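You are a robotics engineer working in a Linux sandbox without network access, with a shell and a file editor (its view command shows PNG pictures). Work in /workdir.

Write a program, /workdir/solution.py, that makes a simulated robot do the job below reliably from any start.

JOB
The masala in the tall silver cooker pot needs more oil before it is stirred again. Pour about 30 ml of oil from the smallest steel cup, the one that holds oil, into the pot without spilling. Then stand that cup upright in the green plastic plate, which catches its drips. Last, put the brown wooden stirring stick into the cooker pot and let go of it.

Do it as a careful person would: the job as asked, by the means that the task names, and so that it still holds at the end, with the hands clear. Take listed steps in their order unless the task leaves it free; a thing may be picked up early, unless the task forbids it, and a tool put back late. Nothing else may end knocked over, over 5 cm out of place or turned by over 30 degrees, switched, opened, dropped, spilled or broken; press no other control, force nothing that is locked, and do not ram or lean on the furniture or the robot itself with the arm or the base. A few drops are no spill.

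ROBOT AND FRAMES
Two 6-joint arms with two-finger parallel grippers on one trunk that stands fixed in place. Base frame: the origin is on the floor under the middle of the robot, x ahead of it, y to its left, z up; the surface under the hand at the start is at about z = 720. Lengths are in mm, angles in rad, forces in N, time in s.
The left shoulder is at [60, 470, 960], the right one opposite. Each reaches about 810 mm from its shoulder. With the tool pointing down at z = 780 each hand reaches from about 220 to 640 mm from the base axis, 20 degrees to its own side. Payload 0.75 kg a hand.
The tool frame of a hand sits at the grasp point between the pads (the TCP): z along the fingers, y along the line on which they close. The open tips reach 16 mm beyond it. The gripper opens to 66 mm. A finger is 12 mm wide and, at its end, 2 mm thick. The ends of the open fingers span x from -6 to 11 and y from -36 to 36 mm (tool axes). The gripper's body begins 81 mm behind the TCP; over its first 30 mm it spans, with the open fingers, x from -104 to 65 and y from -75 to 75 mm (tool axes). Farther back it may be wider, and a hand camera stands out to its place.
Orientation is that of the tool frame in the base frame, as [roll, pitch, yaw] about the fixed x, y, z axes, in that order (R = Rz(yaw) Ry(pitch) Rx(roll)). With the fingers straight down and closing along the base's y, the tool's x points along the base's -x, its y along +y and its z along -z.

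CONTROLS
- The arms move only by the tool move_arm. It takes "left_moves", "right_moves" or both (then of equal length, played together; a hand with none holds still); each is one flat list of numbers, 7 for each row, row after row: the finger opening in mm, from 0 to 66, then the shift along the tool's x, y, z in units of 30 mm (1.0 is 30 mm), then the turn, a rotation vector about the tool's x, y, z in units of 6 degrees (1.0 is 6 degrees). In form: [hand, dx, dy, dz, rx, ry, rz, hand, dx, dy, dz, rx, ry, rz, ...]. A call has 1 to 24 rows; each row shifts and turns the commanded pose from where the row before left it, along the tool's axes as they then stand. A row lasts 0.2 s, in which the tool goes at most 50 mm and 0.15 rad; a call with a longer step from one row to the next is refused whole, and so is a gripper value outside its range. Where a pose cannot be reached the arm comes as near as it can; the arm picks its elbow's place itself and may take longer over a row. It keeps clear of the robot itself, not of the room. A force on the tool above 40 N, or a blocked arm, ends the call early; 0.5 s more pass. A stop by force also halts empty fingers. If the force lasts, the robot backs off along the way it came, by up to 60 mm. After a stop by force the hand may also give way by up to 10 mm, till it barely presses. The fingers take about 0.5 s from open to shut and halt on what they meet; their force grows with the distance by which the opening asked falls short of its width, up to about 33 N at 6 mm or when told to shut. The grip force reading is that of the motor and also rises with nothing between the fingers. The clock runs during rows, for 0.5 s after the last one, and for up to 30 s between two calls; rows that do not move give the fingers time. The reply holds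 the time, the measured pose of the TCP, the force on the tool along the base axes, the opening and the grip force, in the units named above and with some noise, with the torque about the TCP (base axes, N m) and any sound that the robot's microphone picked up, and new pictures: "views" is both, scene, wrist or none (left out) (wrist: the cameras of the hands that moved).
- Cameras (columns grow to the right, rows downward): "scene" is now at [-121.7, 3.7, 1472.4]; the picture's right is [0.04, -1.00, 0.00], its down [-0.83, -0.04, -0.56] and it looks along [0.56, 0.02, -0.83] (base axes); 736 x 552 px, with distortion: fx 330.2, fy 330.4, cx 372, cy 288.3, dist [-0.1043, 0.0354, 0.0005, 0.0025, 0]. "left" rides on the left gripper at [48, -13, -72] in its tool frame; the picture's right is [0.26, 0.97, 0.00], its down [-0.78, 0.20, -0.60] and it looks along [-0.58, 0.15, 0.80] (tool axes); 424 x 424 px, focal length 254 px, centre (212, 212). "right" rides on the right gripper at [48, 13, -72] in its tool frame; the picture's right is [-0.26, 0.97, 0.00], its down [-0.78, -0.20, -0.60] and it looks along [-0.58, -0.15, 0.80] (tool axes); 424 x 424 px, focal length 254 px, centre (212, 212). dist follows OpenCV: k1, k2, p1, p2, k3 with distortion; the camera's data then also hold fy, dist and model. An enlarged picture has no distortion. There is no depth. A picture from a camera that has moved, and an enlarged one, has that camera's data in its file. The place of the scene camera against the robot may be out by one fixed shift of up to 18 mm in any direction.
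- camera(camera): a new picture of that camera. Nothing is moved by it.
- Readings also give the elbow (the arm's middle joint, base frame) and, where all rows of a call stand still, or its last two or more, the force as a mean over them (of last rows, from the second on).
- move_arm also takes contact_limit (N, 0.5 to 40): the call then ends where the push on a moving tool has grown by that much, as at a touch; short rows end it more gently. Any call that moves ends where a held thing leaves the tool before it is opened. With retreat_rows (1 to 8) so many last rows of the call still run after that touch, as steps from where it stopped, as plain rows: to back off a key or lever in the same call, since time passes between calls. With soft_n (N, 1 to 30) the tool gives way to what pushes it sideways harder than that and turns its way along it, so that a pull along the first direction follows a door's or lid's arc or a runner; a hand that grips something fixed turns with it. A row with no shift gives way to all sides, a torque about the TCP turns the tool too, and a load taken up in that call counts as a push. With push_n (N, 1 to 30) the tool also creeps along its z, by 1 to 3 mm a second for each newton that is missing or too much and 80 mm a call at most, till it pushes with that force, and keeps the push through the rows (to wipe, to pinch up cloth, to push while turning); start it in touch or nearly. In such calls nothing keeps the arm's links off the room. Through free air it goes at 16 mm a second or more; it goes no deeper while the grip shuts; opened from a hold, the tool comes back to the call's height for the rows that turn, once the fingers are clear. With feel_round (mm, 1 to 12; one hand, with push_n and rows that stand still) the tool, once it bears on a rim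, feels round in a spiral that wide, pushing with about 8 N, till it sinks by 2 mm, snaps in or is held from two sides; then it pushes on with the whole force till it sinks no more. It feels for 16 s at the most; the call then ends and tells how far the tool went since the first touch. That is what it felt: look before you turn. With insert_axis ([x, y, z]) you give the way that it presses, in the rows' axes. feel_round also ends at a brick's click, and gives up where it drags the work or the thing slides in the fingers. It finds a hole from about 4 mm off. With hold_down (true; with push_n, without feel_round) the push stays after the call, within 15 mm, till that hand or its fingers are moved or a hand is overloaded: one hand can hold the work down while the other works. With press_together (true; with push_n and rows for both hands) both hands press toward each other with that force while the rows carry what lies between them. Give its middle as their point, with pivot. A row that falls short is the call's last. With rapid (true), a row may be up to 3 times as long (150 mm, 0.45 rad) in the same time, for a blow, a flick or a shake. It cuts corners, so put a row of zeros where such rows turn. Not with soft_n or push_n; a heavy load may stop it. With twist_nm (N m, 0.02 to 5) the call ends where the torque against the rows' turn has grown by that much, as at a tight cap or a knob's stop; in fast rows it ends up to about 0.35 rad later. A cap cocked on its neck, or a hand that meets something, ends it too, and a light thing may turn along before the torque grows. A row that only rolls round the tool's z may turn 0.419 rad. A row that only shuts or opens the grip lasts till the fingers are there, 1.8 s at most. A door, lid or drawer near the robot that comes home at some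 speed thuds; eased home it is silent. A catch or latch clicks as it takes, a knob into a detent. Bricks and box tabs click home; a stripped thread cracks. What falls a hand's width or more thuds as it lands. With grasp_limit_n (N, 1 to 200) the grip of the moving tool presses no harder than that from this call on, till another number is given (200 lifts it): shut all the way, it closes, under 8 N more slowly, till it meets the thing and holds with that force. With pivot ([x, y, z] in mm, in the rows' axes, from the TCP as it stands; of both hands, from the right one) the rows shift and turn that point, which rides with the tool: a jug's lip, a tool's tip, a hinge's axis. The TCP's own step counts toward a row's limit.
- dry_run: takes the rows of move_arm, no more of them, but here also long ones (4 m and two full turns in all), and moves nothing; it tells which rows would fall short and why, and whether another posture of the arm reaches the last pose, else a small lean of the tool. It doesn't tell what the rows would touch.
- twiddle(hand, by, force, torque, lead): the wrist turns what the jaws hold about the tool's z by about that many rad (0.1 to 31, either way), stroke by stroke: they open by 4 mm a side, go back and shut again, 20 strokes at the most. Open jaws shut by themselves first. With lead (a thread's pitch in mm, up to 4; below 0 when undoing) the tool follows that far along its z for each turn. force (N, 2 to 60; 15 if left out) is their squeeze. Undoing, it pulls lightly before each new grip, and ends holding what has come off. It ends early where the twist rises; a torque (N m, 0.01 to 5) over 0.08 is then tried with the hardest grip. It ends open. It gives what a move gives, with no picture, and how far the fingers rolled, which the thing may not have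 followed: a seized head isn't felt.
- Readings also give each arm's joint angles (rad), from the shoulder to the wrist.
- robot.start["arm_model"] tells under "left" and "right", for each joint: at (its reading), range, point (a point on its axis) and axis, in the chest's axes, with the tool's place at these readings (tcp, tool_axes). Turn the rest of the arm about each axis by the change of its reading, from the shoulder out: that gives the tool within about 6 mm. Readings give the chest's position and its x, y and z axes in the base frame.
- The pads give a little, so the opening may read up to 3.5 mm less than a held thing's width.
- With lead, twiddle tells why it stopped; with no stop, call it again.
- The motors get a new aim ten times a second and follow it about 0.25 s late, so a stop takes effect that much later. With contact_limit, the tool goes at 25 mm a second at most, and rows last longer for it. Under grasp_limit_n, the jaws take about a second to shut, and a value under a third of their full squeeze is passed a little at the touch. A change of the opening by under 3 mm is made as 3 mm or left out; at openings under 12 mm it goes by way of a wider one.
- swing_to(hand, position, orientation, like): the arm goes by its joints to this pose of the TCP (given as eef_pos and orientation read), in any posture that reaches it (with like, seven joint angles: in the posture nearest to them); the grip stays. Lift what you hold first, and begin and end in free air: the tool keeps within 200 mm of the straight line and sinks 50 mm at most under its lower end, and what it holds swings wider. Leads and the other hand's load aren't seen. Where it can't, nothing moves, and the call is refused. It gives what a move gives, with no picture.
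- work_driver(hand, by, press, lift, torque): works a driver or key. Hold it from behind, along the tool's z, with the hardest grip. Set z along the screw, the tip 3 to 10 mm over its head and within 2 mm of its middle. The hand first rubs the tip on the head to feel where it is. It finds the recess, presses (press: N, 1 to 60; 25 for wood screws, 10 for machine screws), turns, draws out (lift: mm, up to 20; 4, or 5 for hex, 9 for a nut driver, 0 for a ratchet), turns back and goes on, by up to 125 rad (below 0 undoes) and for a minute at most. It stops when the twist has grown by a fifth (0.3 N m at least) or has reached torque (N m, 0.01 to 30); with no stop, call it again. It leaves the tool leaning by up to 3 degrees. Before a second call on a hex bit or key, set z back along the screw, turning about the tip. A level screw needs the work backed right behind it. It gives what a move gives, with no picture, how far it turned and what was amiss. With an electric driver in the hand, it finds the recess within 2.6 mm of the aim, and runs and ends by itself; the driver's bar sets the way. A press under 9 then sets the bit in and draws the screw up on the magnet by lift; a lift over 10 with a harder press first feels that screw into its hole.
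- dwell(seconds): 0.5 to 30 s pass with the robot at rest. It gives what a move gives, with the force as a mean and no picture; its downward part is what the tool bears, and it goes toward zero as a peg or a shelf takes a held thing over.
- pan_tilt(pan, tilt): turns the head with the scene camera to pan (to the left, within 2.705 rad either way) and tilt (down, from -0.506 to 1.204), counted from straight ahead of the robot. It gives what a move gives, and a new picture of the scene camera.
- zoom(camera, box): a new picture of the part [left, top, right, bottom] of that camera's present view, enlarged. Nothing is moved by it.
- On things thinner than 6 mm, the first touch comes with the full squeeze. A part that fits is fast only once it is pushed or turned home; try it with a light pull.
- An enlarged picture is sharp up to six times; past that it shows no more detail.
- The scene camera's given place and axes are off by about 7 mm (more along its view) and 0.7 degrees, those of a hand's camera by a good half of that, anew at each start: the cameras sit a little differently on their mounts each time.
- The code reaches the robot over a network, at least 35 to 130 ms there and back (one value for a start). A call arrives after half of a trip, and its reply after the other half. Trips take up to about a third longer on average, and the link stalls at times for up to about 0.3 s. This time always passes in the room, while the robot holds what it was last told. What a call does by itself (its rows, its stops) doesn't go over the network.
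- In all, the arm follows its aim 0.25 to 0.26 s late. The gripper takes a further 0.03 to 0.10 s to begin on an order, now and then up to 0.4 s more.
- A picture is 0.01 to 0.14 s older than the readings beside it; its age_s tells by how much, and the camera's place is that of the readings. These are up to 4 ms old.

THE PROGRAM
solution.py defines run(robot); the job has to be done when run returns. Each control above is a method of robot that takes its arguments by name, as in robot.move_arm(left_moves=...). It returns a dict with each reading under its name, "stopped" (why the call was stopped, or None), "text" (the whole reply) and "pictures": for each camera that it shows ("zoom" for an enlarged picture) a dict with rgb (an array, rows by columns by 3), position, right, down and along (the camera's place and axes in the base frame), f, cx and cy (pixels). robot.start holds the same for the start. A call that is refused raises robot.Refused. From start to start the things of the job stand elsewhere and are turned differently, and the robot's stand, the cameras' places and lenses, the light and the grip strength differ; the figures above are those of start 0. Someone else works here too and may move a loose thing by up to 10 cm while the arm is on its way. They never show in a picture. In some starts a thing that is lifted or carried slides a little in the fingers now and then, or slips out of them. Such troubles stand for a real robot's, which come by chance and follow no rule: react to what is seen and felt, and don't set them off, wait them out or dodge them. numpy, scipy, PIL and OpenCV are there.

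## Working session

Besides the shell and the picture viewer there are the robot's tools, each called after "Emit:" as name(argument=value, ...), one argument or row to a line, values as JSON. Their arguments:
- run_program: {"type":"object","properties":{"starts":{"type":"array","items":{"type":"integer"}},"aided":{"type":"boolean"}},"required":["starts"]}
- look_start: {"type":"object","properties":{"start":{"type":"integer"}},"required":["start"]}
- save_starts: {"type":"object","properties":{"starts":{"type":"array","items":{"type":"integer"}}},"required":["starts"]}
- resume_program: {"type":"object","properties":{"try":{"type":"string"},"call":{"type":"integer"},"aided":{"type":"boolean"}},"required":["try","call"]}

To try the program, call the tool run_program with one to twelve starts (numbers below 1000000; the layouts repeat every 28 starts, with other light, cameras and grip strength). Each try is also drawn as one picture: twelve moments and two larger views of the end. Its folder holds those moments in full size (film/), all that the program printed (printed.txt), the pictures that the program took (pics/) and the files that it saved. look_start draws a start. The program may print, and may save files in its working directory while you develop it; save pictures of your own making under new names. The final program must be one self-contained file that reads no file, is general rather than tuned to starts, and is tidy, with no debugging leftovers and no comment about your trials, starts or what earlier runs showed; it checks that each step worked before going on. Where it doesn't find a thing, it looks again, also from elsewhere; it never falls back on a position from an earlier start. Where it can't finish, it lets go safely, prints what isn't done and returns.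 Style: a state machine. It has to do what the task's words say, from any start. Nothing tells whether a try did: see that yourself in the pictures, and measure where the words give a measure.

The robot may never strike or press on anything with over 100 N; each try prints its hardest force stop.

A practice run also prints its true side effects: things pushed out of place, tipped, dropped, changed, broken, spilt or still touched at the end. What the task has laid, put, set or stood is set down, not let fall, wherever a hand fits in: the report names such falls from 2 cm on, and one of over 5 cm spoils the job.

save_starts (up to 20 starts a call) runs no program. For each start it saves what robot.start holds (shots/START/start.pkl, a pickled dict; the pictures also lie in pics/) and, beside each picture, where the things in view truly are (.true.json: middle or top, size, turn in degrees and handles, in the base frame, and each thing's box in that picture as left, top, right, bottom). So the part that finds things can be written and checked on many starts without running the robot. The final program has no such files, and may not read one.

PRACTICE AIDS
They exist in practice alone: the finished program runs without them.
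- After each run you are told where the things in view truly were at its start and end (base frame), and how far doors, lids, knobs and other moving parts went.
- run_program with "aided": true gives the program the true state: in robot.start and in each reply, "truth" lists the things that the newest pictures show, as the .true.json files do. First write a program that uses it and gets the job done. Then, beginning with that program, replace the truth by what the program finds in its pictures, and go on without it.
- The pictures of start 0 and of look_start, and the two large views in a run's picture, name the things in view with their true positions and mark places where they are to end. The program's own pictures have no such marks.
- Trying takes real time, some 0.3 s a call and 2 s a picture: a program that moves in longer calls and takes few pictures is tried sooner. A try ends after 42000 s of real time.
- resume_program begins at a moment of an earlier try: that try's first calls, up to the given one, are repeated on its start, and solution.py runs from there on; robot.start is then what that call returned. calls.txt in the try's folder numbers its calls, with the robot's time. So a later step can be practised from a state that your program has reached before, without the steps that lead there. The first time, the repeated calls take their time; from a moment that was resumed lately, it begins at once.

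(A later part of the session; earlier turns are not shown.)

```bash
cd /workdir && cat src/a_geometry.py src/b_pictures.py src/c_round.py
```

```text
"""Pour a measure of oil into the cooker pot, stand the cup in the plate, and put the stick into the pot.

The right arm handles the cup and the left arm the stick. Things are found with the scene camera and
approached with the hand cameras; the oil is gauged by its level in the cup. Units are mm, rad and ml.
"""

from collections import Counter
from enum import Enum, auto
from itertools import product

import cv2
import numpy as np
from scipy.ndimage import gaussian_filter, map_coordinates
from scipy.optimize import brentq, least_squares
from scipy.spatial.transform import Rotation

rad, deg, norm = np.radians, np.degrees, np.linalg.norm
UP = np.array([0.0, 0.0, 1.0])
TABLE = 720.0


# ------------------------------------------------------------------ geometry

def turn(vector):
    return Rotation.from_rotvec(vector).as_matrix()


def turn_vector(matrix):
    return Rotation.from_matrix(matrix).as_rotvec()


def about_x(angle):
    c, s = np.cos(angle), np.sin(angle)
    return np.array([[1, 0, 0], [0, c, -s], [0, s, c]])


def about_y(angle):
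    c, s = np.cos(angle), np.sin(angle)
    return np.array([[c, 0, s], [0, 1, 0], [-s, 0, c]])


def about_z(angle):
    c, s = np.cos(angle), np.sin(angle)
    return np.array([[c, -s, 0], [s, c, 0], [0, 0, 1]])


def unit(vector):
    return vector / norm(vector, axis=-1, keepdims=True)


def level(azimuth):
    """The horizontal unit vector of an azimuth."""
    return np.array([np.cos(azimuth), np.sin(azimuth), 0.0])


def azimuth_of(vector):
    return np.arctan2(vector[1], vector[0])


def angle_between(a, b):
    return np.arctan2(norm(np.cross(a, b)), a @ b)


def shortest_turn(a, b):
    """The smallest rotation that takes direction a to direction b."""
    axis = np.cross(a, b)
    return turn(axis / (norm(axis) + 1e-12) * angle_between(a, b))


def aim(heading, dip, roll=0.0):
    """Tool axes with the fingers toward heading and dip below the horizon; roll pi puts the camera on top."""
    return about_z(heading) @ about_y(np.pi / 2 + dip) @ about_z(roll)


class Pose:
    """A rigid frame: origin p and axes R (columns)."""

    def __init__(self, p, R=np.eye(3)):
        self.p, self.R = np.array(p, float), np.array(R, float)

    def __matmul__(self, other):
        return Pose(self.p + self.R @ other.p, self.R @ other.R)

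    def inverse(self):
        return Pose(-self.R.T @ self.p, self.R.T)

    def to_outer(self, points):
        return np.asarray(points) @ self.R.T + self.p

    def to_inner(self, points):
        return (np.asarray(points) - self.p) @ self.R

    def shifted(self, vector):
        return Pose(self.p + vector, self.R)

    def toward(self, other, share):
        swing = turn_vector(self.R.T @ other.R)
        return Pose(self.p + share * (other.p - self.p), self.R @ turn(share * swing))

    def gap(self, other):
        return norm(other.p - self.p), norm(turn_vector(self.R.T @ other.R))

    @property
    def axis(self):
        return self.R[:, 2]


# ------------------------------------------------------------------ pictures

def camera_pose(picture):
    axes = np.stack([picture["right"], picture["down"], picture["along"]], 1)
    return Pose(picture["position"], Rotation.from_matrix(axes).as_matrix())


def balanced(rgb):
    """The picture without its colour cast, most of it being grey counter, steel or robot."""
    rgb = np.asarray(rgb, np.float32)
    sample = gaussian_filter(rgb, (2, 2, 0))[::4, ::4].reshape(-1, 3) + 1
    return rgb / np.median(sample / sample.mean(1, keepdims=True), 0)


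class View:
    """A picture together with the pose of its camera."""

    def __init__(self, picture, pose=None):
        self.picture = picture
        self.pose = pose or camera_pose(picture)
        self.rgb = balanced(picture["rgb"])
        self.size = np.array(self.rgb.shape[1::-1])
        self.focal = np.array([picture["f"], picture.get("fy", picture["f"])])
        self.centre = np.array([picture["cx"], picture["cy"]]) - 0.5
        self.dist = picture.get("dist")
        self.channels = {}

    def project(self, points):
        local = self.pose.to_inner(points)
        flat = np.clip(local[..., :2] / np.maximum(local[..., 2:], 1e-3), -3, 3)
        if self.dist is not None:
            k1, k2, p1, p2, k3 = self.dist
            x, y = flat[..., 0], flat[..., 1]
            r2 = x * x + y * y
            gain = 1 + r2 * (k1 + r2 * (k2 + r2 * k3))
            flat = np.stack([x * gain + 2 * p1 * x * y + p2 * (r2 + 2 * x * x),
                             y * gain + 2 * p2 * x * y + p1 * (r2 + 2 * y * y)], -1)
        return flat * self.focal + self.centre

    def at_height(self, point, height):
        """Where the line of sight through a point meets a level."""
        return self.pose.p + (point - self.pose.p) * (height - self.pose.p[2]) / (point[2] - self.pose.p[2])

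    def shows(self, pixels, border=3):
        return np.all((pixels >= border) & (pixels <= self.size - 1 - border), -1)

    def channel(self, name):
        """One smoothed measure of the picture, scaled so that a clear edge is a step of some tenths."""
        if name not in self.channels:
            red, green, blue = np.moveaxis(gaussian_filter(self.rgb, (0.9, 0.9, 0)), -1, 0)
            grey = (red + green + blue) / 3
            self.channels[name] = {
                "light": lambda: np.log(grey + 25),
                "dark": lambda: -np.log(grey + 25),
                "yellow": lambda: ((red + green) / 2 - blue) / 100,
                "green": lambda: (green - (red + blue) / 2) / 100,
                "olive": lambda: 2 * (green - red) / (grey + 15),
                "red": lambda: (red - green) / 60,
                "brown": lambda: np.clip(8 * np.minimum(red - 1.15 * green, green - blue) / (grey + 20), 0, 1),
            }[name]()
        return self.channels[name]

    def sample(self, name, pixels):
        return map_coordinates(self.channel(name), [pixels[..., 1], pixels[..., 0]], order=1, mode="nearest")

    def edges(self, name, pixels, normals, reach, least=0.015):
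        """Along each normal, the steepest fall of a channel within reach: its pixel, and whether there is one."""
        steps = np.arange(-reach - 0.5, reach + 0.6, 0.5)
        values = self.sample(name, pixels[:, None] + normals[:, None] * steps[:, None])
        fall = values[:, :-2] - values[:, 2:]
        best = np.argmax(fall, 1)
        inner = np.clip(best, 1, fall.shape[1] - 2)
        before, peak, after = (fall[np.arange(len(fall)), inner + k] for k in (-1, 0, 1))
        offset = steps[inner + 1] + 0.25 * np.clip((after - before) / (2 * peak - before - after + 1e-9), -1, 1)
        found = pixels + normals * offset[:, None]
        return found, (best == inner) & (peak > least) & self.shows(found)

    def top_view(self, image, middle, span, cell):
        """The image laid onto the level plane through middle, with the plane's point for each cell."""
        steps = np.arange(-span, span + cell / 2, cell)
        points = middle + np.stack([*np.meshgrid(steps, steps), np.zeros((len(steps),) * 2)], -1)
        pixels = self.project(points).astype(np.float32)
        flat = cv2.remap(image.astype(np.float32), pixels, None, cv2.INTER_LINEAR, borderMode=cv2.BORDER_REPLICATE)
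        return flat, points, self.shows(pixels, 1)


# ------------------------------------------------------------------ round things

def circle(radius, height, count=90):
    angles = np.linspace(0, 2 * np.pi, count, endpoint=False)
    return np.stack([radius * np.cos(angles), radius * np.sin(angles), height + 0 * angles], 1)


def outward(pixels):
    """Outward normals of a closed convex curve in a picture."""
    along = unit(np.roll(pixels, -1, 0) - np.roll(pixels, 1, 0) + 1e-9)
    normals = np.stack([along[:, 1], -along[:, 0]], 1)
    return normals * np.sign(np.sum(normals * (pixels - pixels.mean(0))))


class Round:
    """A thing turned about an upright axis, known by the circular edges it shows.

    rings holds (radius, height, channel, inside): the channel falls outward across that edge,
    and an edge that lies inside is seen only through the mouth (radius, height).
    least holds the share of each ring that a good picture shows. Within the bore there is free room,
    and berth is the distance that a hand likes to keep.
    """

    def __init__(self, name, radius, height, bore, berth, rings, least, mouth=None):
        self.name, self.radius, self.height, self.bore, self.berth = name, radius, height, bore, berth
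        self.rings, self.least, self.mouth = rings, least, mouth

    def distance(self, pose, points):
        """How far points are from the wall of the upright thing, at least."""
        local = points - pose.p
        radius = norm(local[..., :2], axis=-1)
        return np.maximum(np.maximum(radius - self.radius, self.bore - radius), local[..., 2] - self.height)

    def seen_through_mouth(self, eye, points):
        radius, height = self.mouth
        share = (height - eye[2]) / (points[:, 2:] - eye[2])
        return norm((eye + share * (points - eye))[:, :2], axis=1) < radius - 0.5

    def search(self, view, near, span, scales=(1.0,), count=3):
        """The likeliest upright places within span of near, as (score, pose)."""
        rings = [ring for ring in self.rings if not ring[3]]
        cell = self.radius / 24
        middle = np.array([near[0], near[1], near[2] + self.height])
        slopes = {}
        for name in {ring[2] for ring in rings}:
            flat, points, shown = view.top_view(view.channel(name), middle, span + 1.3 * self.radius, cell)
            slope = np.array(np.gradient(gaussian_filter(flat, 0.7))[::-1])
            slopes[name] = (slope / (norm(slope, axis=0) + 0.02) * shown).astype(np.float32)
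        best, best_scale = np.full(points.shape[:2], -1.0), np.ones(points.shape[:2])
        half = int(26 * max(scales)) + 2
        grid = np.array(np.meshgrid(*[np.arange(-half, half + 1.0)] * 2))
        reach = norm(grid, axis=0) + 1e-6
        for scale in scales:
            score = 0
            for radius, _, name, _ in rings:
                band = np.exp(-0.5 * ((reach - radius * scale / cell) / 0.6) ** 2)
                for slope, kernel in zip(slopes[name], -grid / reach * band / band.sum() / len(rings)):
                    score = score + cv2.filter2D(slope, -1, kernel, borderType=cv2.BORDER_CONSTANT)
            best_scale[score > best] = scale
            best = np.maximum(best, score)
        best[norm(points - middle, axis=-1) > span] = -1
        found = []
        for _ in range(count):
            index = np.unravel_index(np.argmax(best), best.shape)
            top = view.pose.p + (points[index] - view.pose.p) / best_scale[index]
            found.append((best[index], Pose(top - self.height * UP)))
            best[norm(points - points[index], axis=-1) < 0.6 * self.radius] = -1
        return found

    def fit(self, view, pose, reaches=(8, 4, 2.5), lean=rad(6), slack=30.0):
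        """Fit the pose to the picture's edges; lean and slack say how far its axis and height are trusted.

        An inside ring may seem larger or smaller, as it does under oil.
        Gives the pose and, for each ring, the share of it that was found.
        """
        first, x = pose, np.zeros(6)
        points = np.vstack([circle(radius, height) for radius, height, _, _ in self.rings])
        inside = np.repeat([ring[3] for ring in self.rings], len(points) // len(self.rings))

        def moved(x):
            R = turn(first.R @ [x[3], x[4], 0]) @ first.R
            return Pose(first.p + x[:3] + self.height * (first.axis - R[:, 2]), R)

        def outline(x):
            return view.project(moved(x).to_outer(points + np.outer(inside, x[5] * UP)))

        for reach in reaches:
            parts = []
            for ring, pixels in zip(self.rings, np.split(outline(x), len(self.rings))):
                normals = outward(pixels)
                parts.append((normals, *view.edges(ring[2], pixels, normals, reach)))
            normals, found, good = (np.concatenate(part) for part in zip(*parts))
            if inside.any():
                good &= ~inside | self.seen_through_mouth(moved(x).to_inner(view.pose.p), points)

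            def misses(x):
                return np.sum((outline(x) - found) * normals, 1)

            def doubts(x):
                return 0.3 * np.r_[x[3:5] / lean, x[:3] @ first.axis / slack, x[5] / 3]

            x = least_squares(lambda x: np.r_[misses(x)[good], doubts(x)], x, loss="cauchy", f_scale=reach / 6,
                              x_scale=[1, 1, 3, 0.03, 0.03, 3], max_nfev=25).x
        return moved(x), (good & (abs(misses(x)) < 1.0)).reshape(len(self.rings), -1).mean(1)

    def recognise(self, view, guess, hidden=0.0):
        """The thing's place at the height of the guess, if it is seen near it; that share of it may be hidden."""
        pose, shares = self.fit(view, guess, reaches=(10, 5, 2.5), lean=rad(3))
        log(self.name, "recognise", pose.p, deg(angle_between(pose.axis, UP)), shares)  #DBG
        upright = angle_between(pose.axis, UP) < rad(14) and abs(pose.p - guess.p)[2] < 70
        if not upright or np.any(shares < np.multiply(self.least, 1 - hidden)):
            return None
        return Pose(view.at_height(pose.to_outer(self.height * UP), guess.p[2] + self.height) - self.height * UP)


CUP = Round("oil cup", 33.0, 62.0, bore=-33.0, berth=25.0, mouth=(28.96, 59.4), least=(0.7, 0.55, 0.0),
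            rings=[(33.0, 62.0, "light", False), (28.96, 59.4, "dark", False), (22.44, 7.0, "yellow", True)])
POT = Round("cooker pot", 112.0, 135.0, bore=93.0, berth=25.0, mouth=(97.2, 134.0), least=(0.2, 0.2, 0.55, 0.0),
            rings=[(112.0, 135.0, "light", False), (107.5, 135.0, "light", False), (97.2, 134.0, "dark", False),
                   (92.2, 8.0, "light", True)])
PLATE = Round("green plate", 80.0, 19.0, bore=50.0, berth=14.0, least=(0.6,), rings=[(80.0, 18.0, "green", False)])
POT_FLOOR, PLATE_FLOOR = 7.0, 3.0
```

```bash
cd /workdir && cat src/d_stick.py src/e_oil.py src/f_arm.py
```

```text
# ------------------------------------------------------------------ the stick

FINGERTIPS = np.array([3.0, 0.0, 13.0])


def swung(in_hand, angle):
    """The stick's pose in the tool frame after its blade has swung down by an angle about the fingertips."""
    return Pose(FINGERTIPS, turn(-angle * in_hand.R[:, 1])) @ Pose(-FINGERTIPS) @ in_hand


class Stick:
    """The wooden stick. Its frame lies in its middle, x toward the handle's end, z up when it lies flat."""

    name, radius, height = "stirring stick", 100.0, 9.0
    lying = TABLE + height / 2
    FLAT, LOOSE, HELD = (40, 40, 30, 1e-3, 1e-3, 0.3), (30, 30, 4, 0.01, 0.02, 0.3), (10, 0.3, 0.3, 1e-3, 0.1, 0.004)

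    def __init__(self):
        x, across = np.linspace(-95, 95, 64), np.linspace(-0.25, 0.25, 8)
        sides = [np.stack([x, side * self.width(x) / 2, 0 * x], 1) for side in (-1, 1)]
        ends = [np.stack([0 * across + end, across * self.width(end), 0 * across], 1) for end in (-99.5, 99.5)]
        self.outline = np.vstack(sides + ends)
        self.facing = np.repeat([[0, -1, 0], [0, 1, 0], [-1, 0, 0], [1, 0, 0]], [len(p) for p in sides + ends], 0)

    @staticmethod
    def width(x):
        return np.interp(x, [-100, -50, -8, 100], [24, 24, 13, 16])

    def search(self, view, near, span, scales=(1.0,), count=3):
        """The likeliest flat poses within span of near, as (score, pose)."""
        cell = 2.5
        middle = np.array([near[0], near[1], self.lying])
        flat, points, shown = view.top_view(view.channel("brown"), middle, span + 130, cell)
        x, y = np.meshgrid(*[np.arange(-48, 49) * cell] * 2)
        best = np.full(flat.shape, -1.0)
        shape = np.zeros(flat.shape + (2,))
        for scale, yaw in product(scales, rad(np.arange(0, 360, 4))):
            along, across = (x * np.cos(yaw) + y * np.sin(yaw)) / scale, (y * np.cos(yaw) - x * np.sin(yaw)) / scale
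            outside = np.maximum(abs(along) - self.radius, abs(across) - self.width(along) / 2 - 2)
            body, border = outside < 0, (outside > 1) & (outside < 9)
            kernel = body / body.sum() - border / border.sum()
            score = cv2.filter2D(flat * shown, -1, kernel, borderType=cv2.BORDER_CONSTANT)
            shape[score > best] = scale, yaw
            best = np.maximum(best, score)
        best[norm(points - middle, axis=-1) > span] = -1
        found = []
        for _ in range(count):
            index = np.unravel_index(np.argmax(best), best.shape)
            scale, yaw = shape[index]
            found.append((best[index], Pose(view.pose.p + (points[index] - view.pose.p) / scale, about_z(yaw))))
            best[norm(points - points[index], axis=-1) < self.radius] = -1
        return found

    def silhouette(self, eye):
        """The outline's points, moved round the rounded edges to where they are seen from the eye."""
        grazing = unit(np.cross(np.cross(self.facing, UP), eye - self.outline))
        grazing *= np.sign(np.sum(grazing * self.facing, 1))[:, None]
        return self.outline + 4.0 * (grazing - self.facing), grazing

    def fit(self, view, pose, slack, reaches=(8, 4, 2.5), along=0.0, free=True):
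        """Fit the outline, where it is free, to the picture. Gives the pose and the share found of what is in view.

        slack says how far the pose may shift along its axes and turn about them at a place along the stick.
        """
        points, _ = self.silhouette(pose.to_inner(view.pose.p))
        x = np.zeros(6)

        def moved(x):
            return pose @ Pose(x[:3] + [along, 0, 0], turn(x[3:])) @ Pose([-along, 0, 0])

        def seen(x, shift=0):
            return view.project(moved(x).to_outer(points + shift))

        for reach in reaches:
            points, outside = self.silhouette(moved(x).to_inner(view.pose.p))
            pixels = seen(x)
            normals = unit(seen(x, np.cross(self.facing, UP)) - pixels + 1e-9)[:, ::-1] * [1, -1]
            normals *= np.sign(np.sum(normals * (seen(x, outside) - pixels), 1))[:, None]
            found, good = view.edges("red", pixels, normals, reach, least=0.03)
            good &= free

            def misses(x):
                return np.sum((seen(x) - found) * normals, 1)

            x = least_squares(lambda x: np.r_[misses(x)[good], x / slack], x, loss="soft_l1", f_scale=reach / 5,
                              x_scale=slack, max_nfev=25).x
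        return moved(x), np.sum(good & (abs(misses(x)) < 1.5)) / max(np.sum(view.shows(seen(x)) & free), 30)

    def find_in_hand(self, view, taken):
        """Find the stick between the fingers, where it may have slid and swung since it was taken.

        All poses are in the tool frame. Gives the pose and the share found of its outline.
        """
        ends = self.facing[:, 0] != 0

        def free(pose):
            """The points of the outline that no finger hides."""
            near_side = (self.facing @ pose.R[1]) * view.pose.p[1] > 0.5
            return ~(near_side & (pose.to_outer(self.outline)[:, 0] < 12))

        def likeness(pose):
            points, outside = self.silhouette(pose.to_inner(view.pose.p))
            inner, outer = (view.project(pose.to_outer(points + k * outside)) for k in (-1.8, 1.8))
            step = np.clip(view.sample("red", inner) - view.sample("red", outer), -0.3, 0.3)
            shown = free(pose) & view.shows(outer)
            return sum(step[shown & part].sum() / max(np.sum(shown & part), 8) for part in (ends, ~ends))

        guess = max((swung(taken, rad(angle)) @ Pose([slide, 0, 0])
                     for angle, slide in product(range(-20, 72, 2), range(-26, 16, 2))), key=likeness)
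        return self.fit(view, guess, self.HELD, (6, 3), guess.to_inner(FINGERTIPS)[0], free(guess))

    def recognise(self, view, guess, hidden=0.0):
        """The stick's pose on the counter, if it lies near the guess either way round; that share may be hidden."""
        pose, share = max((self.fit(view, Pose(guess.p, guess.R @ about_z(half)), self.FLAT) for half in (0, np.pi)),
                          key=lambda result: result[1])
        log("stick recognise", pose.p, deg(azimuth_of(pose.R[:, 0])), share)  #DBG
        if share < 0.8 * (1 - hidden) or abs(pose.p[2] - self.lying) > 70:
            return None
        return Pose(view.at_height(pose.p, self.lying), about_z(azimuth_of(pose.R[:, 0])))

    def in_pot(self, pot, azimuth, pitch, back=0.0, up=0.0):
        """The pose with the blade on the pot's floor and the handle raised toward azimuth, shifted back and up."""
        height = POT_FLOOR + self.radius * np.sin(pitch) + self.height / 2 * np.cos(pitch)
        return Pose(pot.p + back * level(azimuth) + (height + up) * UP, about_z(azimuth) @ about_y(-pitch))

    def is_in_pot(self, view, pot):
        """Whether a band of the stick's colour and length is seen leaning in the pot."""
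        spine = np.outer(np.linspace(-90, 90, 30), [1, 0, 0])
        flank = np.outer(self.width(spine[:, 0]) / 2 + 7, [0, 1, 0])

        def likeness(pose):
            middle, left, right = (view.sample("red", view.project(pose.to_outer(spine + side * flank)))
                                   for side in (0, -1, 1))
            return np.clip(middle - np.maximum(left, right), -0.3, 0.3).mean()

        best = max(likeness(self.in_pot(pot, rad(azimuth), rad(pitch), back).shifted(aside * level(rad(azimuth + 90))))
                   for azimuth, (pitch, back), aside in product(range(0, 360, 4), ((24, 0), (32, 8), (48, 40)),
                                                                range(-30, 31, 10)))
        log("stick in pot", float(best))  #DBG
        return best > 0.16


STICK = Stick()


# ------------------------------------------------------------------ oil

CUP_FLOOR, MENISCUS = 1.2, 1.3


def cup_wall(height):
    """The cup's inner radius."""
    return 26.35 + 0.076 * (height - 27.5)


def oil_below(surface, tilt=0.0):
    """Millilitres in the cup under a plane that meets its axis at that height, the cup being tilted."""
    heights = np.arange(CUP_FLOOR + 0.05, CUP.mouth[1], 0.1)
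    radius = cup_wall(heights) + 0.2
    edge = np.clip((heights - surface) / (np.tan(tilt) + 1e-6) / radius, -1, 1)
    return np.sum(radius ** 2 * (np.arccos(edge) - edge * np.sqrt(1 - edge ** 2))) * 0.1 / 1000


def oil_kept(tilt):
    """Millilitres that stay in the cup at a tilt."""
    radius, height = CUP.mouth
    return oil_below(height - radius * np.tan(tilt) + 1.4 / np.cos(tilt), tilt)


def tilt_keeping(volume):
    """The tilt at which that many millilitres stay in the cup."""
    low, high = rad(5), rad(88)
    volume = np.clip(volume, oil_kept(high) + 0.01, oil_kept(low) - 0.01)
    return brentq(lambda tilt: oil_kept(tilt) - volume, low, high)


def holds_oil(view, cup):
    """Whether the floor of a cup that is seen from above is yellower than its rim."""
    floor, rim = (view.sample("yellow", view.project(cup.to_outer(circle(radius, height))))
                  for radius, height in ((12, 7), (31, 61)))
    log("holds oil", float(np.percentile(floor, 70)), float(np.median(rim)))  #DBG
    return np.percentile(floor, 70) > np.median(rim) + 0.15


def read_oil(view, cup):
    """From the ring where the oil meets the upright cup's wall: millilitres, the true vertical, the share found."""
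    angles = np.linspace(0, 2 * np.pi, 120, endpoint=False)
    around = np.stack([np.cos(angles), np.sin(angles)], 1)

    def wall_points(heights):
        return np.concatenate([around * cup_wall(heights)[..., None], heights[..., None]], -1)

    def ring(x):
        return wall_points(x[0] + around @ x[1:] * cup_wall(x[0]))

    heights = np.arange(0, 52, 0.5)
    pixels = view.project(cup.to_outer(wall_points(np.outer(heights, np.ones(len(angles))))))
    normals = outward(pixels[len(heights) // 2])
    inner, outer = (view.sample("olive", pixels + k * normals) for k in (-1.2, 1.2))
    fall = np.clip(inner - outer, -0.1, 0.1)
    expected = (cup.R.T @ UP)[:2] * -1
    best_score, x = -np.inf, None
    for slope in np.stack(np.meshgrid(*[np.arange(-0.12, 0.121, 0.02)] * 2), -1).reshape(-1, 2) + expected:
        rows = np.arange(len(heights))[:, None] + np.rint(around @ slope * 26 / 0.5).astype(int)
        score = fall[np.clip(rows, 0, len(heights) - 1), np.arange(len(angles))].mean(1)
        if score.max() > best_score:
            best_score, x = score.max(), np.r_[heights[score.argmax()], slope]
    for reach in (3, 2):
        found, good = view.edges("olive", view.project(cup.to_outer(ring(x))), normals, reach, least=0.012)
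        good &= CUP.seen_through_mouth(cup.to_inner(view.pose.p), ring(x))

        def misses(x):
            return np.sum((view.project(cup.to_outer(ring(x))) - found) * normals, 1)

        x = least_squares(lambda x: np.r_[misses(x)[good], x[1:] - expected], x,
                          loss="cauchy", f_scale=0.5, x_scale=[1, 0.04, 0.04]).x
    share = np.mean(good & (abs(misses(x)) < 1))
    return oil_below(x[0] - MENISCUS), cup.R @ unit(np.r_[-x[1:], 1]), share


# ------------------------------------------------------------------ arms

JOINT_RANGE = np.array([[-3.054, 3.054], [-1.815, 1.222], [0.035, 3.107],
                        [-3.054, 3.054], [-1.833, 2.199], [-3.054, 3.054]])
UPPER_ARM, FOREARM, HAND_LENGTH, ELBOW_OFFSET = 305.9, 300.0, 200.0, 0.1974
FULL_OPEN, EASY_REACH, CLEAR_HEIGHT = 66.0, 582.0, TABLE + 220


class Setback(Exception):
    """A step has not worked."""


def polyline(*corners):
    return np.vstack([np.linspace(a, b, int(norm(np.subtract(a, b)) / 12) + 2) for a, b in zip(corners, corners[1:])])


def mirrored(points):
    return np.vstack([points, points * [1, -1, 1]])


# Edges of the hand in tool axes: the rail, the cameras on both sides of it, and the half-open fingers.
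HAND_BODY = mirrored(np.vstack([
    polyline([27, 0, -81], [27, 75, -81], [-27, 75, -81], [-27, 0, -81]),
    polyline([27, 75, -111], [-27, 75, -111]),
    polyline([52, 0, -67], [52, 28, -67], [69, 28, -84], [69, 0, -84]),
    polyline([-106, 0, -94], [-106, 23, -94], [-119, 23, -121], [-119, 0, -121]),
    polyline([-106, 23, -94], [-65, 23, -113])]))
HAND_FINGERS = mirrored(np.vstack([polyline([8, 23, 17], [28, 62, -81]), polyline([-2, 21, 17], [-32, 30, -70])]))


def finger_outline():
    """Points on the outline of the open fingers (tool axes), the outline's direction there, and the finger's side."""
    points, along, sides = [], [], []
    for side in (-1, 1):
        back, front = np.array([7.8, 33 * side, 17.1]), np.array([-1.95, 33 * side, 17.1])
        outer = back + [0, 2.5 * side, 0]
        back_edge, front_edge = np.array([0.208, 0.414 * side, -1]), np.array([-0.349, 0.095 * side, -1])
        for a, b, count in ((outer + 2 * back_edge, outer + 30 * back_edge, 30),
                            (0.9 * front + 0.1 * back, 0.15 * front + 0.85 * back, 8),
                            (front + 50 * front_edge, front + 2 * front_edge, 40)):
            points.append(np.linspace(a, b, count))
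            along.append(np.tile(unit(b - a), (count, 1)))
            sides += [side] * count
    return np.vstack(points), np.vstack(along), np.array(sides)


def fit_mount(picture, mount):
    """Where a hand camera truly sits in the tool frame, from the outline of the open fingers, and the share found."""
    points, along, sides = finger_outline()
    view = View(picture, mount)
    pixels = view.project(points)
    tangents = unit(view.project(points + along) - pixels)
    normals = np.stack([tangents[:, 1], -tangents[:, 0]], 1) * sides[:, None]
    down, right = np.gradient(gaussian_filter(view.channel("light"), 1.7))
    across = np.arange(-12.0, 12.1)
    best_score, x = -np.inf, np.zeros(6)
    for depth in np.arange(-13.5, 14, 1.5):
        shifts = np.array(list(product(across, across, [depth]))) @ mount.R.T
        shifted = np.clip(np.rint(view.project(points - shifts[:, None])), 0, view.size - 1)
        u, v = np.moveaxis(shifted.astype(int), -1, 0)
        score = np.clip(right[v, u] * normals[:, 0] + down[v, u] * normals[:, 1], -0.04, 0.04).mean(1)
        if score.max() > best_score:
            best_score, x[:3] = score.max(), shifts[score.argmax()]

    def outline(x):
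        view.pose = Pose(mount.p + x[:3], turn(x[3:]) @ mount.R)
        return view.project(points)

    for reach in (5, 3):
        found, good = view.edges("dark", outline(x), normals, reach)
        x = least_squares(lambda x: np.r_[np.sum((outline(x) - found) * normals, 1)[good], x[:3] / 10, deg(x[3:])],
                          x, loss="cauchy", f_scale=0.5, x_scale=[1, 1, 1, 0.01, 0.01, 0.01]).x
    share = np.mean(good & (abs(np.sum((outline(x) - found) * normals, 1)) < 1))
    return view.pose, share


class Arm:
    """One arm. Its poses are the motors' readings turned by `lean`, the error of orientation last seen.

    `offset` leads from the places that the scene camera gives to this arm's.
    """

    def __init__(self, robot, side):
        self.robot, self.side = robot, side
        self.sign = 1 if side == "right" else -1
        self.shoulder = np.array([60.0, -470.0 * self.sign, 960.0])
        self.rest = Pose(self.shoulder + [250, 0, 120], aim(0, np.pi / 2))
        self.lean, self.offset = np.eye(3), np.zeros(3)
        self.asked = FULL_OPEN
        self.note(robot.start)
        picture = robot.start["pictures"][side]
        self.given_mount = self.read.inverse() @ camera_pose(picture)
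        self.mount, share = fit_mount(picture, self.given_mount)
        log(side, "mount share", share, self.mount.p - self.given_mount.p)  #DBG
        if share < 0.5:
            self.mount = self.given_mount

    def note(self, reply):
        self.read = Pose(reply[self.side + "_eef_pos"],
                         Rotation.from_euler("xyz", reply[self.side + "_orientation"]).as_matrix())
        self.opening, self.force = reply[self.side + "_opening"], reply[self.side + "_force"]
        self.reply = reply  #DBG
        return reply["stopped"]

    @property
    def pose(self):
        return Pose(self.read.p, self.lean @ self.read.R)

    def as_read(self, pose):
        return Pose(pose.p, self.lean.T @ pose.R)

    def radial(self, point):
        return azimuth_of(point - self.shoulder)

    # Kinematics. The wrist is always bent the same way, so any two postures can be joined joint by joint.

    def solve(self, pose):
        """The joint angles that come nearest to a pose, and how much farther the arm could stretch."""
        pose = self.as_read(pose)
        wrist = pose.p - HAND_LENGTH * pose.axis - self.shoulder
        reach, heading = np.clip(norm(wrist), 20, UPPER_ARM + FOREARM - 0.1), azimuth_of(wrist)
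        slope = np.arctan2(norm(wrist[:2]), wrist[2])
        upper = slope - np.arccos((UPPER_ARM ** 2 + reach ** 2 - FOREARM ** 2) / (2 * UPPER_ARM * reach)) - ELBOW_OFFSET
        fore = slope + np.arccos((FOREARM ** 2 + reach ** 2 - UPPER_ARM ** 2) / (2 * FOREARM * reach))
        M = (about_z(heading) @ about_y(fore)).T @ pose.R
        joints = [heading, upper, fore - upper,
                  np.arctan2(M[1, 2], M[0, 2]), np.arccos(np.clip(M[2, 2], -1, 1)), np.arctan2(M[2, 1], -M[2, 0])]
        return np.array(joints), UPPER_ARM + FOREARM - norm(wrist)

    def pose_at(self, joints):
        heading, upper, elbow, twist, bend, roll = joints
        fore = about_z(heading) @ about_y(upper + elbow)
        R = fore @ about_z(twist) @ about_y(bend) @ about_z(roll)
        elbow_place = self.shoulder + UPPER_ARM * about_z(heading) @ about_y(upper + ELBOW_OFFSET) @ UP
        return Pose(elbow_place + FOREARM * fore[:, 2] + HAND_LENGTH * R[:, 2], self.lean @ R)

    def raised(self, pose, height):
        """The pose at that height, drawn toward the shoulder if it would be out of easy reach."""
        pose = pose.shifted((height - pose.p[2]) * UP)
        wrist = pose.p - HAND_LENGTH * pose.axis - self.shoulder
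        excess = norm(wrist[:2]) - np.sqrt(max(EASY_REACH ** 2 - wrist[2] ** 2, 0))
        return pose.shifted(-max(excess, 0) * level(azimuth_of(wrist)))

    def ease(self, poses, things, load=None):
        """How well the arm can go straight through the poses: 1 with room to spare, below 0 if it cannot.

        things holds (kind, pose) for what stands about, and load the points of a held thing in tool axes.
        """
        path = [a.toward(b, share) for a, b in zip(poses, poses[1:]) for share in (0, 1 / 3, 2 / 3)] + [poses[-1]]
        joints, stretch = (np.array(part) for part in zip(*map(self.solve, path)))
        if np.any(abs(np.diff(joints, axis=0)) > np.pi):
            return -9.0
        body = np.array([pose.to_outer(HAND_BODY) for pose in path])
        whole = np.vstack([HAND_BODY, HAND_FINGERS] + ([] if load is None else [load]))
        whole = np.array([pose.to_outer(whole) for pose in path])
        rooms = [np.min(joints - JOINT_RANGE[:, 0]) / rad(14), np.min(JOINT_RANGE[:, 1] - joints) / rad(14),
                 (joints[:, 4].min() - rad(6)) / rad(16), (stretch.min() - 3) / 20,
                 (body[..., 2].min() - TABLE - 5) / 25]
        rooms += [kind.distance(pose, whole).min() / kind.berth for kind, pose in things]
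        return min(*rooms, 1.0)

    # Looking

    def look(self):
        picture = self.robot.camera(camera=self.side)["pictures"][self.side]
        self.read = camera_pose(picture) @ self.given_mount.inverse()
        return View(picture, self.pose @ self.mount)

    def viewpoint(self, target, distance):
        """The steepest pose in easy reach from which the hand camera sees a target that far off."""
        sight = self.mount.R @ unit(np.array([0, -0.25, 1]))
        for dip in rad(np.arange(95, 50, -5)):
            R = aim(self.radial(target) + self.sign * 0.2, dip)
            pose = Pose(target - R @ (self.mount.p + distance * sight), R)
            if norm(pose.p - HAND_LENGTH * pose.axis - self.shoulder) < EASY_REACH:
                break
        return self.raised(pose, pose.p[2])

    def set_vertical(self, direction):
        """Correct `lean` so that a direction known to be vertical is so."""
        self.lean = shortest_turn(self.lean.T @ direction, UP)

    def set_upright(self, thing):
        """Correct `lean` by a thing that stands upright; gives the thing's corrected place."""
        in_hand = self.pose.inverse() @ thing
        self.set_vertical(thing.axis)
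        return Pose((self.pose @ in_hand).p)

    # Moving

    def follow(self, poses, **options):
        """Play one row for each pose."""
        rows, last = [], self.read
        for pose in map(self.as_read, poses):
            step = last.inverse() @ pose
            rows += [self.asked, *(step.p / 30), *(deg(turn_vector(step.R)) / 6)]
            last = pose
        for first in range(0, len(rows), 24 * 7):
            moves = [float(value) for value in rows[first:first + 24 * 7]]
            stopped = self.note(self.robot.move_arm(**{self.side + "_moves": moves}, **options))
            if stopped:
                log("STOPPED", stopped, self.reply[self.side + "_force"], self.read.p)  #DBG
                raise Setback(f"the {self.side} arm was stopped: {stopped}")

    def move(self, *poses, step=30.0, swing=0.09):
        """Go through the poses on straight lines, easing in and out, by at most step and swing a row."""
        stations = [self.pose, *poses]
        gaps = [a.gap(b) for a, b in zip(stations, stations[1:])]
        marks = np.cumsum([0] + [max(shift / step, angle / swing, 1e-6) for shift, angle in gaps])
        count = int(np.ceil(marks[-1])) + (2 if marks[-1] > 0.5 else 0)
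        pace = np.minimum(np.minimum(np.arange(1, count + 1), np.arange(count, 0, -1)), 2.2)
        pace = np.cumsum(pace) / pace.sum() * marks[-1]
        legs = np.minimum(np.searchsorted(marks, pace), len(gaps)) - 1
        self.follow([stations[k].toward(stations[k + 1], (mark - marks[k]) / (marks[k + 1] - marks[k]))
                     for k, mark in zip(legs, pace)])

    def travel(self, pose, step=40.0, load=None):
        """Go to a pose joint by joint, which never winds the wrist against its stops.

        load holds points of a held thing in tool axes; the hand rises as needed to keep them above what stands about.
        """
        poses = [self.pose_at(joints) for joints in np.linspace(self.solve(self.pose)[0], self.solve(pose)[0], 25)[1:]]
        if load is not None:
            lifts = [CLEAR_HEIGHT - 35 - pose.to_outer(load)[:, 2].min() for pose in poses]
            poses = [self.raised(pose, pose.p[2] + lift) if lift > 0 else pose for pose, lift in zip(poses, lifts)]
        self.move(*poses, step=step, swing=0.12)

    def settle(self, pose, within, axes=np.eye(3), **speed):
        """Go to a pose, and make up for the joints' friction along those axes where the miss is not within bounds."""
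        for _ in range(5):
            shift, angle = self.pose.gap(pose)
            miss = (pose.p - self.pose.p) @ axes
            miss[abs(miss) < within] = 0
            if shift > 12 or angle > rad(2):
                self.move(pose, **speed)
            elif miss.any():
                self.move(self.pose.shifted(axes @ miss), **speed)
            else:
                return

    def touch_down(self, pose, depth):
        """Sink along the vertical through a pose, by at most depth, until something bears the hand, and lift off.

        The joints' friction reads as a force too, so the force is taken against what was read while sinking freely.
        """
        lowest, stride, behind, free = self.pose.p[2] - depth, 3.0, 0.0, []
        while self.pose.p[2] > lowest:
            here = self.pose
            aside = (pose.p - here.p) * [1, 1, 0]
            self.move(here.shifted((aside if norm(aside) > 5 else 0) - stride * UP), step=3)
            sunk = here.p[2] - self.pose.p[2]
            log("touch", self.pose.p, sunk, self.reply[self.side + "_force"])  #DBG
            behind = max(behind + stride - sunk, 0)
            if sunk > 0.8 * stride and self.force[2] < 20:
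                behind = 0.0
                free.append(self.force[2])
            elif self.force[2] > (np.median(free) + 7 if free else 19) or behind > (12 if free else 35):
                return self.lift_off()
        raise Setback(f"the {self.side} hand has met nothing on its way down")

    def lift_off(self):
        """Rise until the hand just begins to move, so that its fingers can open or shut without dragging."""
        lowest = self.pose.p[2]
        for _ in range(14):
            self.move(self.pose.shifted(np.clip((self.force[2] + 12) / 6, 1.5, 5) * UP), step=3)
            log("lift", self.pose.p[2] - lowest, self.force)  #DBG
            if self.pose.p[2] > lowest + 0.7 and self.force[2] < 0:
                return

    def grip(self, opening, rows, squeeze=200.0):
        self.asked = opening
        self.follow([self.pose] * rows, grasp_limit_n=squeeze)

    def wait(self, seconds):
        self.note(self.robot.dwell(seconds=seconds))

    def park(self):
        """Rise, and leave the scene camera a free view of the counter."""
        if self.pose.gap(self.rest)[0] > 40:
            self.rise()
            self.travel(self.rest)

    def rise(self):
        if self.pose.p[2] < CLEAR_HEIGHT - 20:
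            self.move(self.raised(self.pose, CLEAR_HEIGHT))

    def back_out(self, distance):
        self.move(self.pose.shifted(-distance * self.pose.axis), step=15)
```

```bash
cd /workdir && cat src/g_scene.py src/h_plans.py
```

```text
# ------------------------------------------------------------------ the scene camera

COUNTER, COUNTER_SPAN = np.array([400.0, 0.0, TABLE]), 750.0
SCALES = np.arange(0.84, 1.2, 0.04)


class Scene:
    """The scene camera. Its places are all off by much the same amount, so they are best used as differences."""

    def __init__(self, robot):
        self.robot = robot
        self.pan, self.wide = None, None

    def overview(self, pan=0.0):
        if pan == self.pan:
            reply = self.robot.camera(camera="scene")
        else:
            reply = self.robot.pan_tilt(pan=pan, tilt=0.95)
        self.pan, self.wide = pan, View(reply["pictures"]["scene"])
        return self.wide

    def close_up(self, point, radius):
        """An enlarged picture of a ball round the point, or None if that is out of view."""
        pixel = self.wide.project(point)
        if not self.wide.shows(pixel):
            return None
        half = max(radius * self.wide.focal[0] / self.wide.pose.to_inner(point)[2], 46) * np.array([4 / 3, 1])
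        half = np.minimum(half, self.wide.size / 2)
        pixel = np.clip(pixel, half, self.wide.size - half)
        box = [int(value) for value in (*(pixel - half), *(pixel + half))]
        return View(self.robot.zoom(camera="scene", box=box)["pictures"]["zoom"])

    def find_near(self, kind, place, span=130.0, hidden=0.0):
        """The thing's pose if it is within span of a place, else None."""
        view = self.close_up(place.p + 0.5 * kind.height * UP, span + kind.radius)
        return view and find_in(view, kind, place.p, span, hidden=hidden)

    def find(self, kind, possible):
        """Search the whole counter, turning the head if need be."""
        for pan in (0.0, 0.45, -0.45):
            for score, guess in kind.search(self.overview(pan), COUNTER, COUNTER_SPAN, count=6):
                if score > 0.2 and possible(guess):
                    pose = self.find_near(kind, guess, span=50.0, hidden=0.25 if pan else 0.0)
                    if pose:
                        return pose
        return None


def find_in(view, kind, near, span, scales=(1.0,), hidden=0.0):
    """The pose of a thing that a picture shows within span of near, else None."""
    for score, guess in kind.search(view, near, span, scales, count=2):
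        pose = kind.recognise(view, guess, hidden) if score > 0.12 else None
        if pose:
            return pose
    return None


# ------------------------------------------------------------------ plans

def merit(option):
    ease, cost, _ = option
    return ease - cost - (ease < 0)


def best_of(options, what):
    """The best plan out of (ease, cost, plan)."""
    ease, _, plan = max(options, key=merit)
    log("plan", what, "ease", ease, "cost", _)  #DBG
    if ease < 0:
        raise Setback(f"there is no safe way to {what}")
    return plan


def overhang(pose, limit):
    """How far the hand's body reaches beyond a line toward the crowded back of the counter."""
    return max(pose.to_outer(HAND_BODY)[:, 0].max() - limit, 0)


# The cup is held low on its wall, from behind and above, with the hand camera looking into it.
CUP_GRIP = Pose([-8, 0, 26], aim(0, rad(50), np.pi))
CUP_APPROACH = ((30, 150), (40, 85), (35, 55), (17, 25), (0, 0))
CARRY_HEIGHT = TABLE + POT.height + 50


def cup_grip(cup, heading, back=0.0, up=0.0):
    return Pose(cup.p - back * level(heading) + up * UP, about_z(heading)) @ CUP_GRIP


def plan_cup_heading(arm, cup, things):
    """The best heading for the hand to take or leave the cup at a place."""
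    def plans():
        for offset in range(8, 65, 4):
            heading = arm.radial(cup.p) + rad(offset)
            path = [cup_grip(cup, heading, *stage) for stage in CUP_APPROACH]
            path.append(arm.raised(path[-1], CARRY_HEIGHT + CUP_GRIP.p[2]))
            cost = abs(offset - 28) / 100 + overhang(path[-2], max(cup.p[0] + 30, 480)) / 60
            yield arm.ease(path, things), cost, heading

    return best_of(plans(), "reach the cup's place")


class Tipping:
    """Tips the held cup about a spot over the pot, toward the side that the hand leaves free."""

    def __init__(self, arm, pot, nearer, higher, lip, offset):
        radial = arm.radial(pot.p)
        self.spot = pot.p + (POT.height + higher) * UP - nearer * level(radial)
        self.lip, self.heading = lip, radial + offset

    def cup(self, tilt):
        R = turn(tilt * np.cross(UP, level(self.lip)))
        R = about_z(self.heading - azimuth_of(R @ CUP_GRIP.axis)) @ R
        return Pose(self.spot - 38 * R[:, 2], R)


def plan_tipping(arm, pot, steepest):
    def plans():
        for nearer, higher, lip, offset in product((15, 30), (60, 78), (55, 68, 80), (14, 20, 28, 36)):
            tipping = Tipping(arm, pot, nearer, higher, rad(lip), rad(offset))
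            path = [tipping.cup(tilt) @ CUP_GRIP for tilt in np.linspace(0, steepest, 5)]
            cost = (nearer - 15) / 150 + (higher - 60) / 150 + (lip - 55) / 150 + abs(offset - 20) / 150
            yield arm.ease(path, [(POT, pot)]), cost, tipping

    return best_of(plans(), "pour into the pot")


# Ways for the stick into the pot and poses to leave it in, as (pitch in degrees, back, up).
ENTRIES = (((40, 0, 155), (40, 0, 80), (37, 0, 30)),
           ((55, -10, 150), (55, -18, 70), (52, -18, 10)),
           ((72, -25, 150), (72, -45, 70), (68, -40, 8)),
           ((8, 50, 160), (36, 30, 75), (38, 0, 45)))
RESTS = ((31, 0, -3), (36, 0, -3))
STICK_APPROACH = (110, 50, 22)


def stick_grip(stick, along, pitch, side, flip):
    """The hand with its fingertips on the counter round the handle, along from the stick's middle.

    It leans back over the handle by pitch and aside by side; flip puts the hand camera on the blade's side.
    """
    R = about_x(side) @ about_y(pitch) @ about_x(np.pi) @ about_z(np.pi * flip)
    sunk = -min((R @ [x, y, 17.1])[2] for x in (-2, 8) for y in (-8, 8))
    tips = R @ FINGERTIPS
    return stick @ Pose([along - tips[0], -tips[1], sunk - STICK.height / 2], R)


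def entry_plans(arm, pot, in_hand, at_rest, turns):
    """Ways to lay the stick into the pot, as (ease, cost, poses of the stick).

    It enters as it is held now; the pot's floor then swings it in the fingers to be held as at_rest.
    """
    handle_forward = in_hand.R[0, 0] < 0
    for (rank, entry), (grade, rest), offset in product(enumerate(ENTRIES), enumerate(RESTS), turns):
        azimuth = arm.radial(pot.p) + rad(offset) + (0 if handle_forward else np.pi)
        poses = [STICK.in_pot(pot, azimuth, rad(pitch), back, up) for pitch, back, up in (*entry, rest)]
        path = [pose @ in_hand.inverse() for pose in poses[:-1]] + [poses[-1] @ at_rest.inverse()]
        ends = np.array([pose.to_outer(polyline([-100, 0, 0], [100, 0, 0])) for pose in poses[:-1]])
        ease = min(arm.ease(path, [(POT, pot)]), POT.distance(pot, ends).min() / 8)
        yield ease, rank / 20 + grade / 3 + abs(offset) / 200, poses


def plan_entry(arm, pot, in_hand, at_rest):
    return best_of(entry_plans(arm, pot, in_hand, at_rest, range(-165, 166, 15)), "lay the stick into the pot")


def stick_grips(arm, stick, pot, places):
    """Ways to take the stick at these places along it, as (ease, cost, grip); see stick_grip."""
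    for along, pitch, side, flip in product(places, range(-24, 46, 6), (0, -10, 10), (0, 1)):
        grip = (along, rad(pitch), rad(side), flip)
        pose = stick_grip(stick, *grip)
        ease = arm.ease([pose.shifted(-STICK_APPROACH[0] * pose.axis), pose], [(POT, pot)])
        cost = abs(along - places[0]) / 100 + abs(pitch - (0 if flip else 30)) / 300 + abs(side) / 30 + 0.15 * flip
        yield ease, cost + overhang(pose, 600) / 500, grip


def plan_stick_grip(arm, stick, pot):
    """The grip that suits both taking the stick and laying it into the pot, or None if the pot is in the way."""
    def with_entry(ease, cost, grip):
        in_hand = stick_grip(stick, *grip).inverse() @ stick
        entry_ease, entry_cost, _ = max(entry_plans(arm, pot, in_hand, in_hand, (0, -45, 45, -135, 135)), key=merit)
        return min(ease, entry_ease), cost + entry_cost, grip

    grips = sorted(stick_grips(arm, stick, pot, (68, 80)), key=merit)[-40:]
    if grips[-1][0] < 0.6 and norm(stick.to_outer([68, 0, 0]) - pot.p) < 2 * POT.radius:
        return None
    return best_of([with_entry(*option) for option in grips], "take the stick")
```

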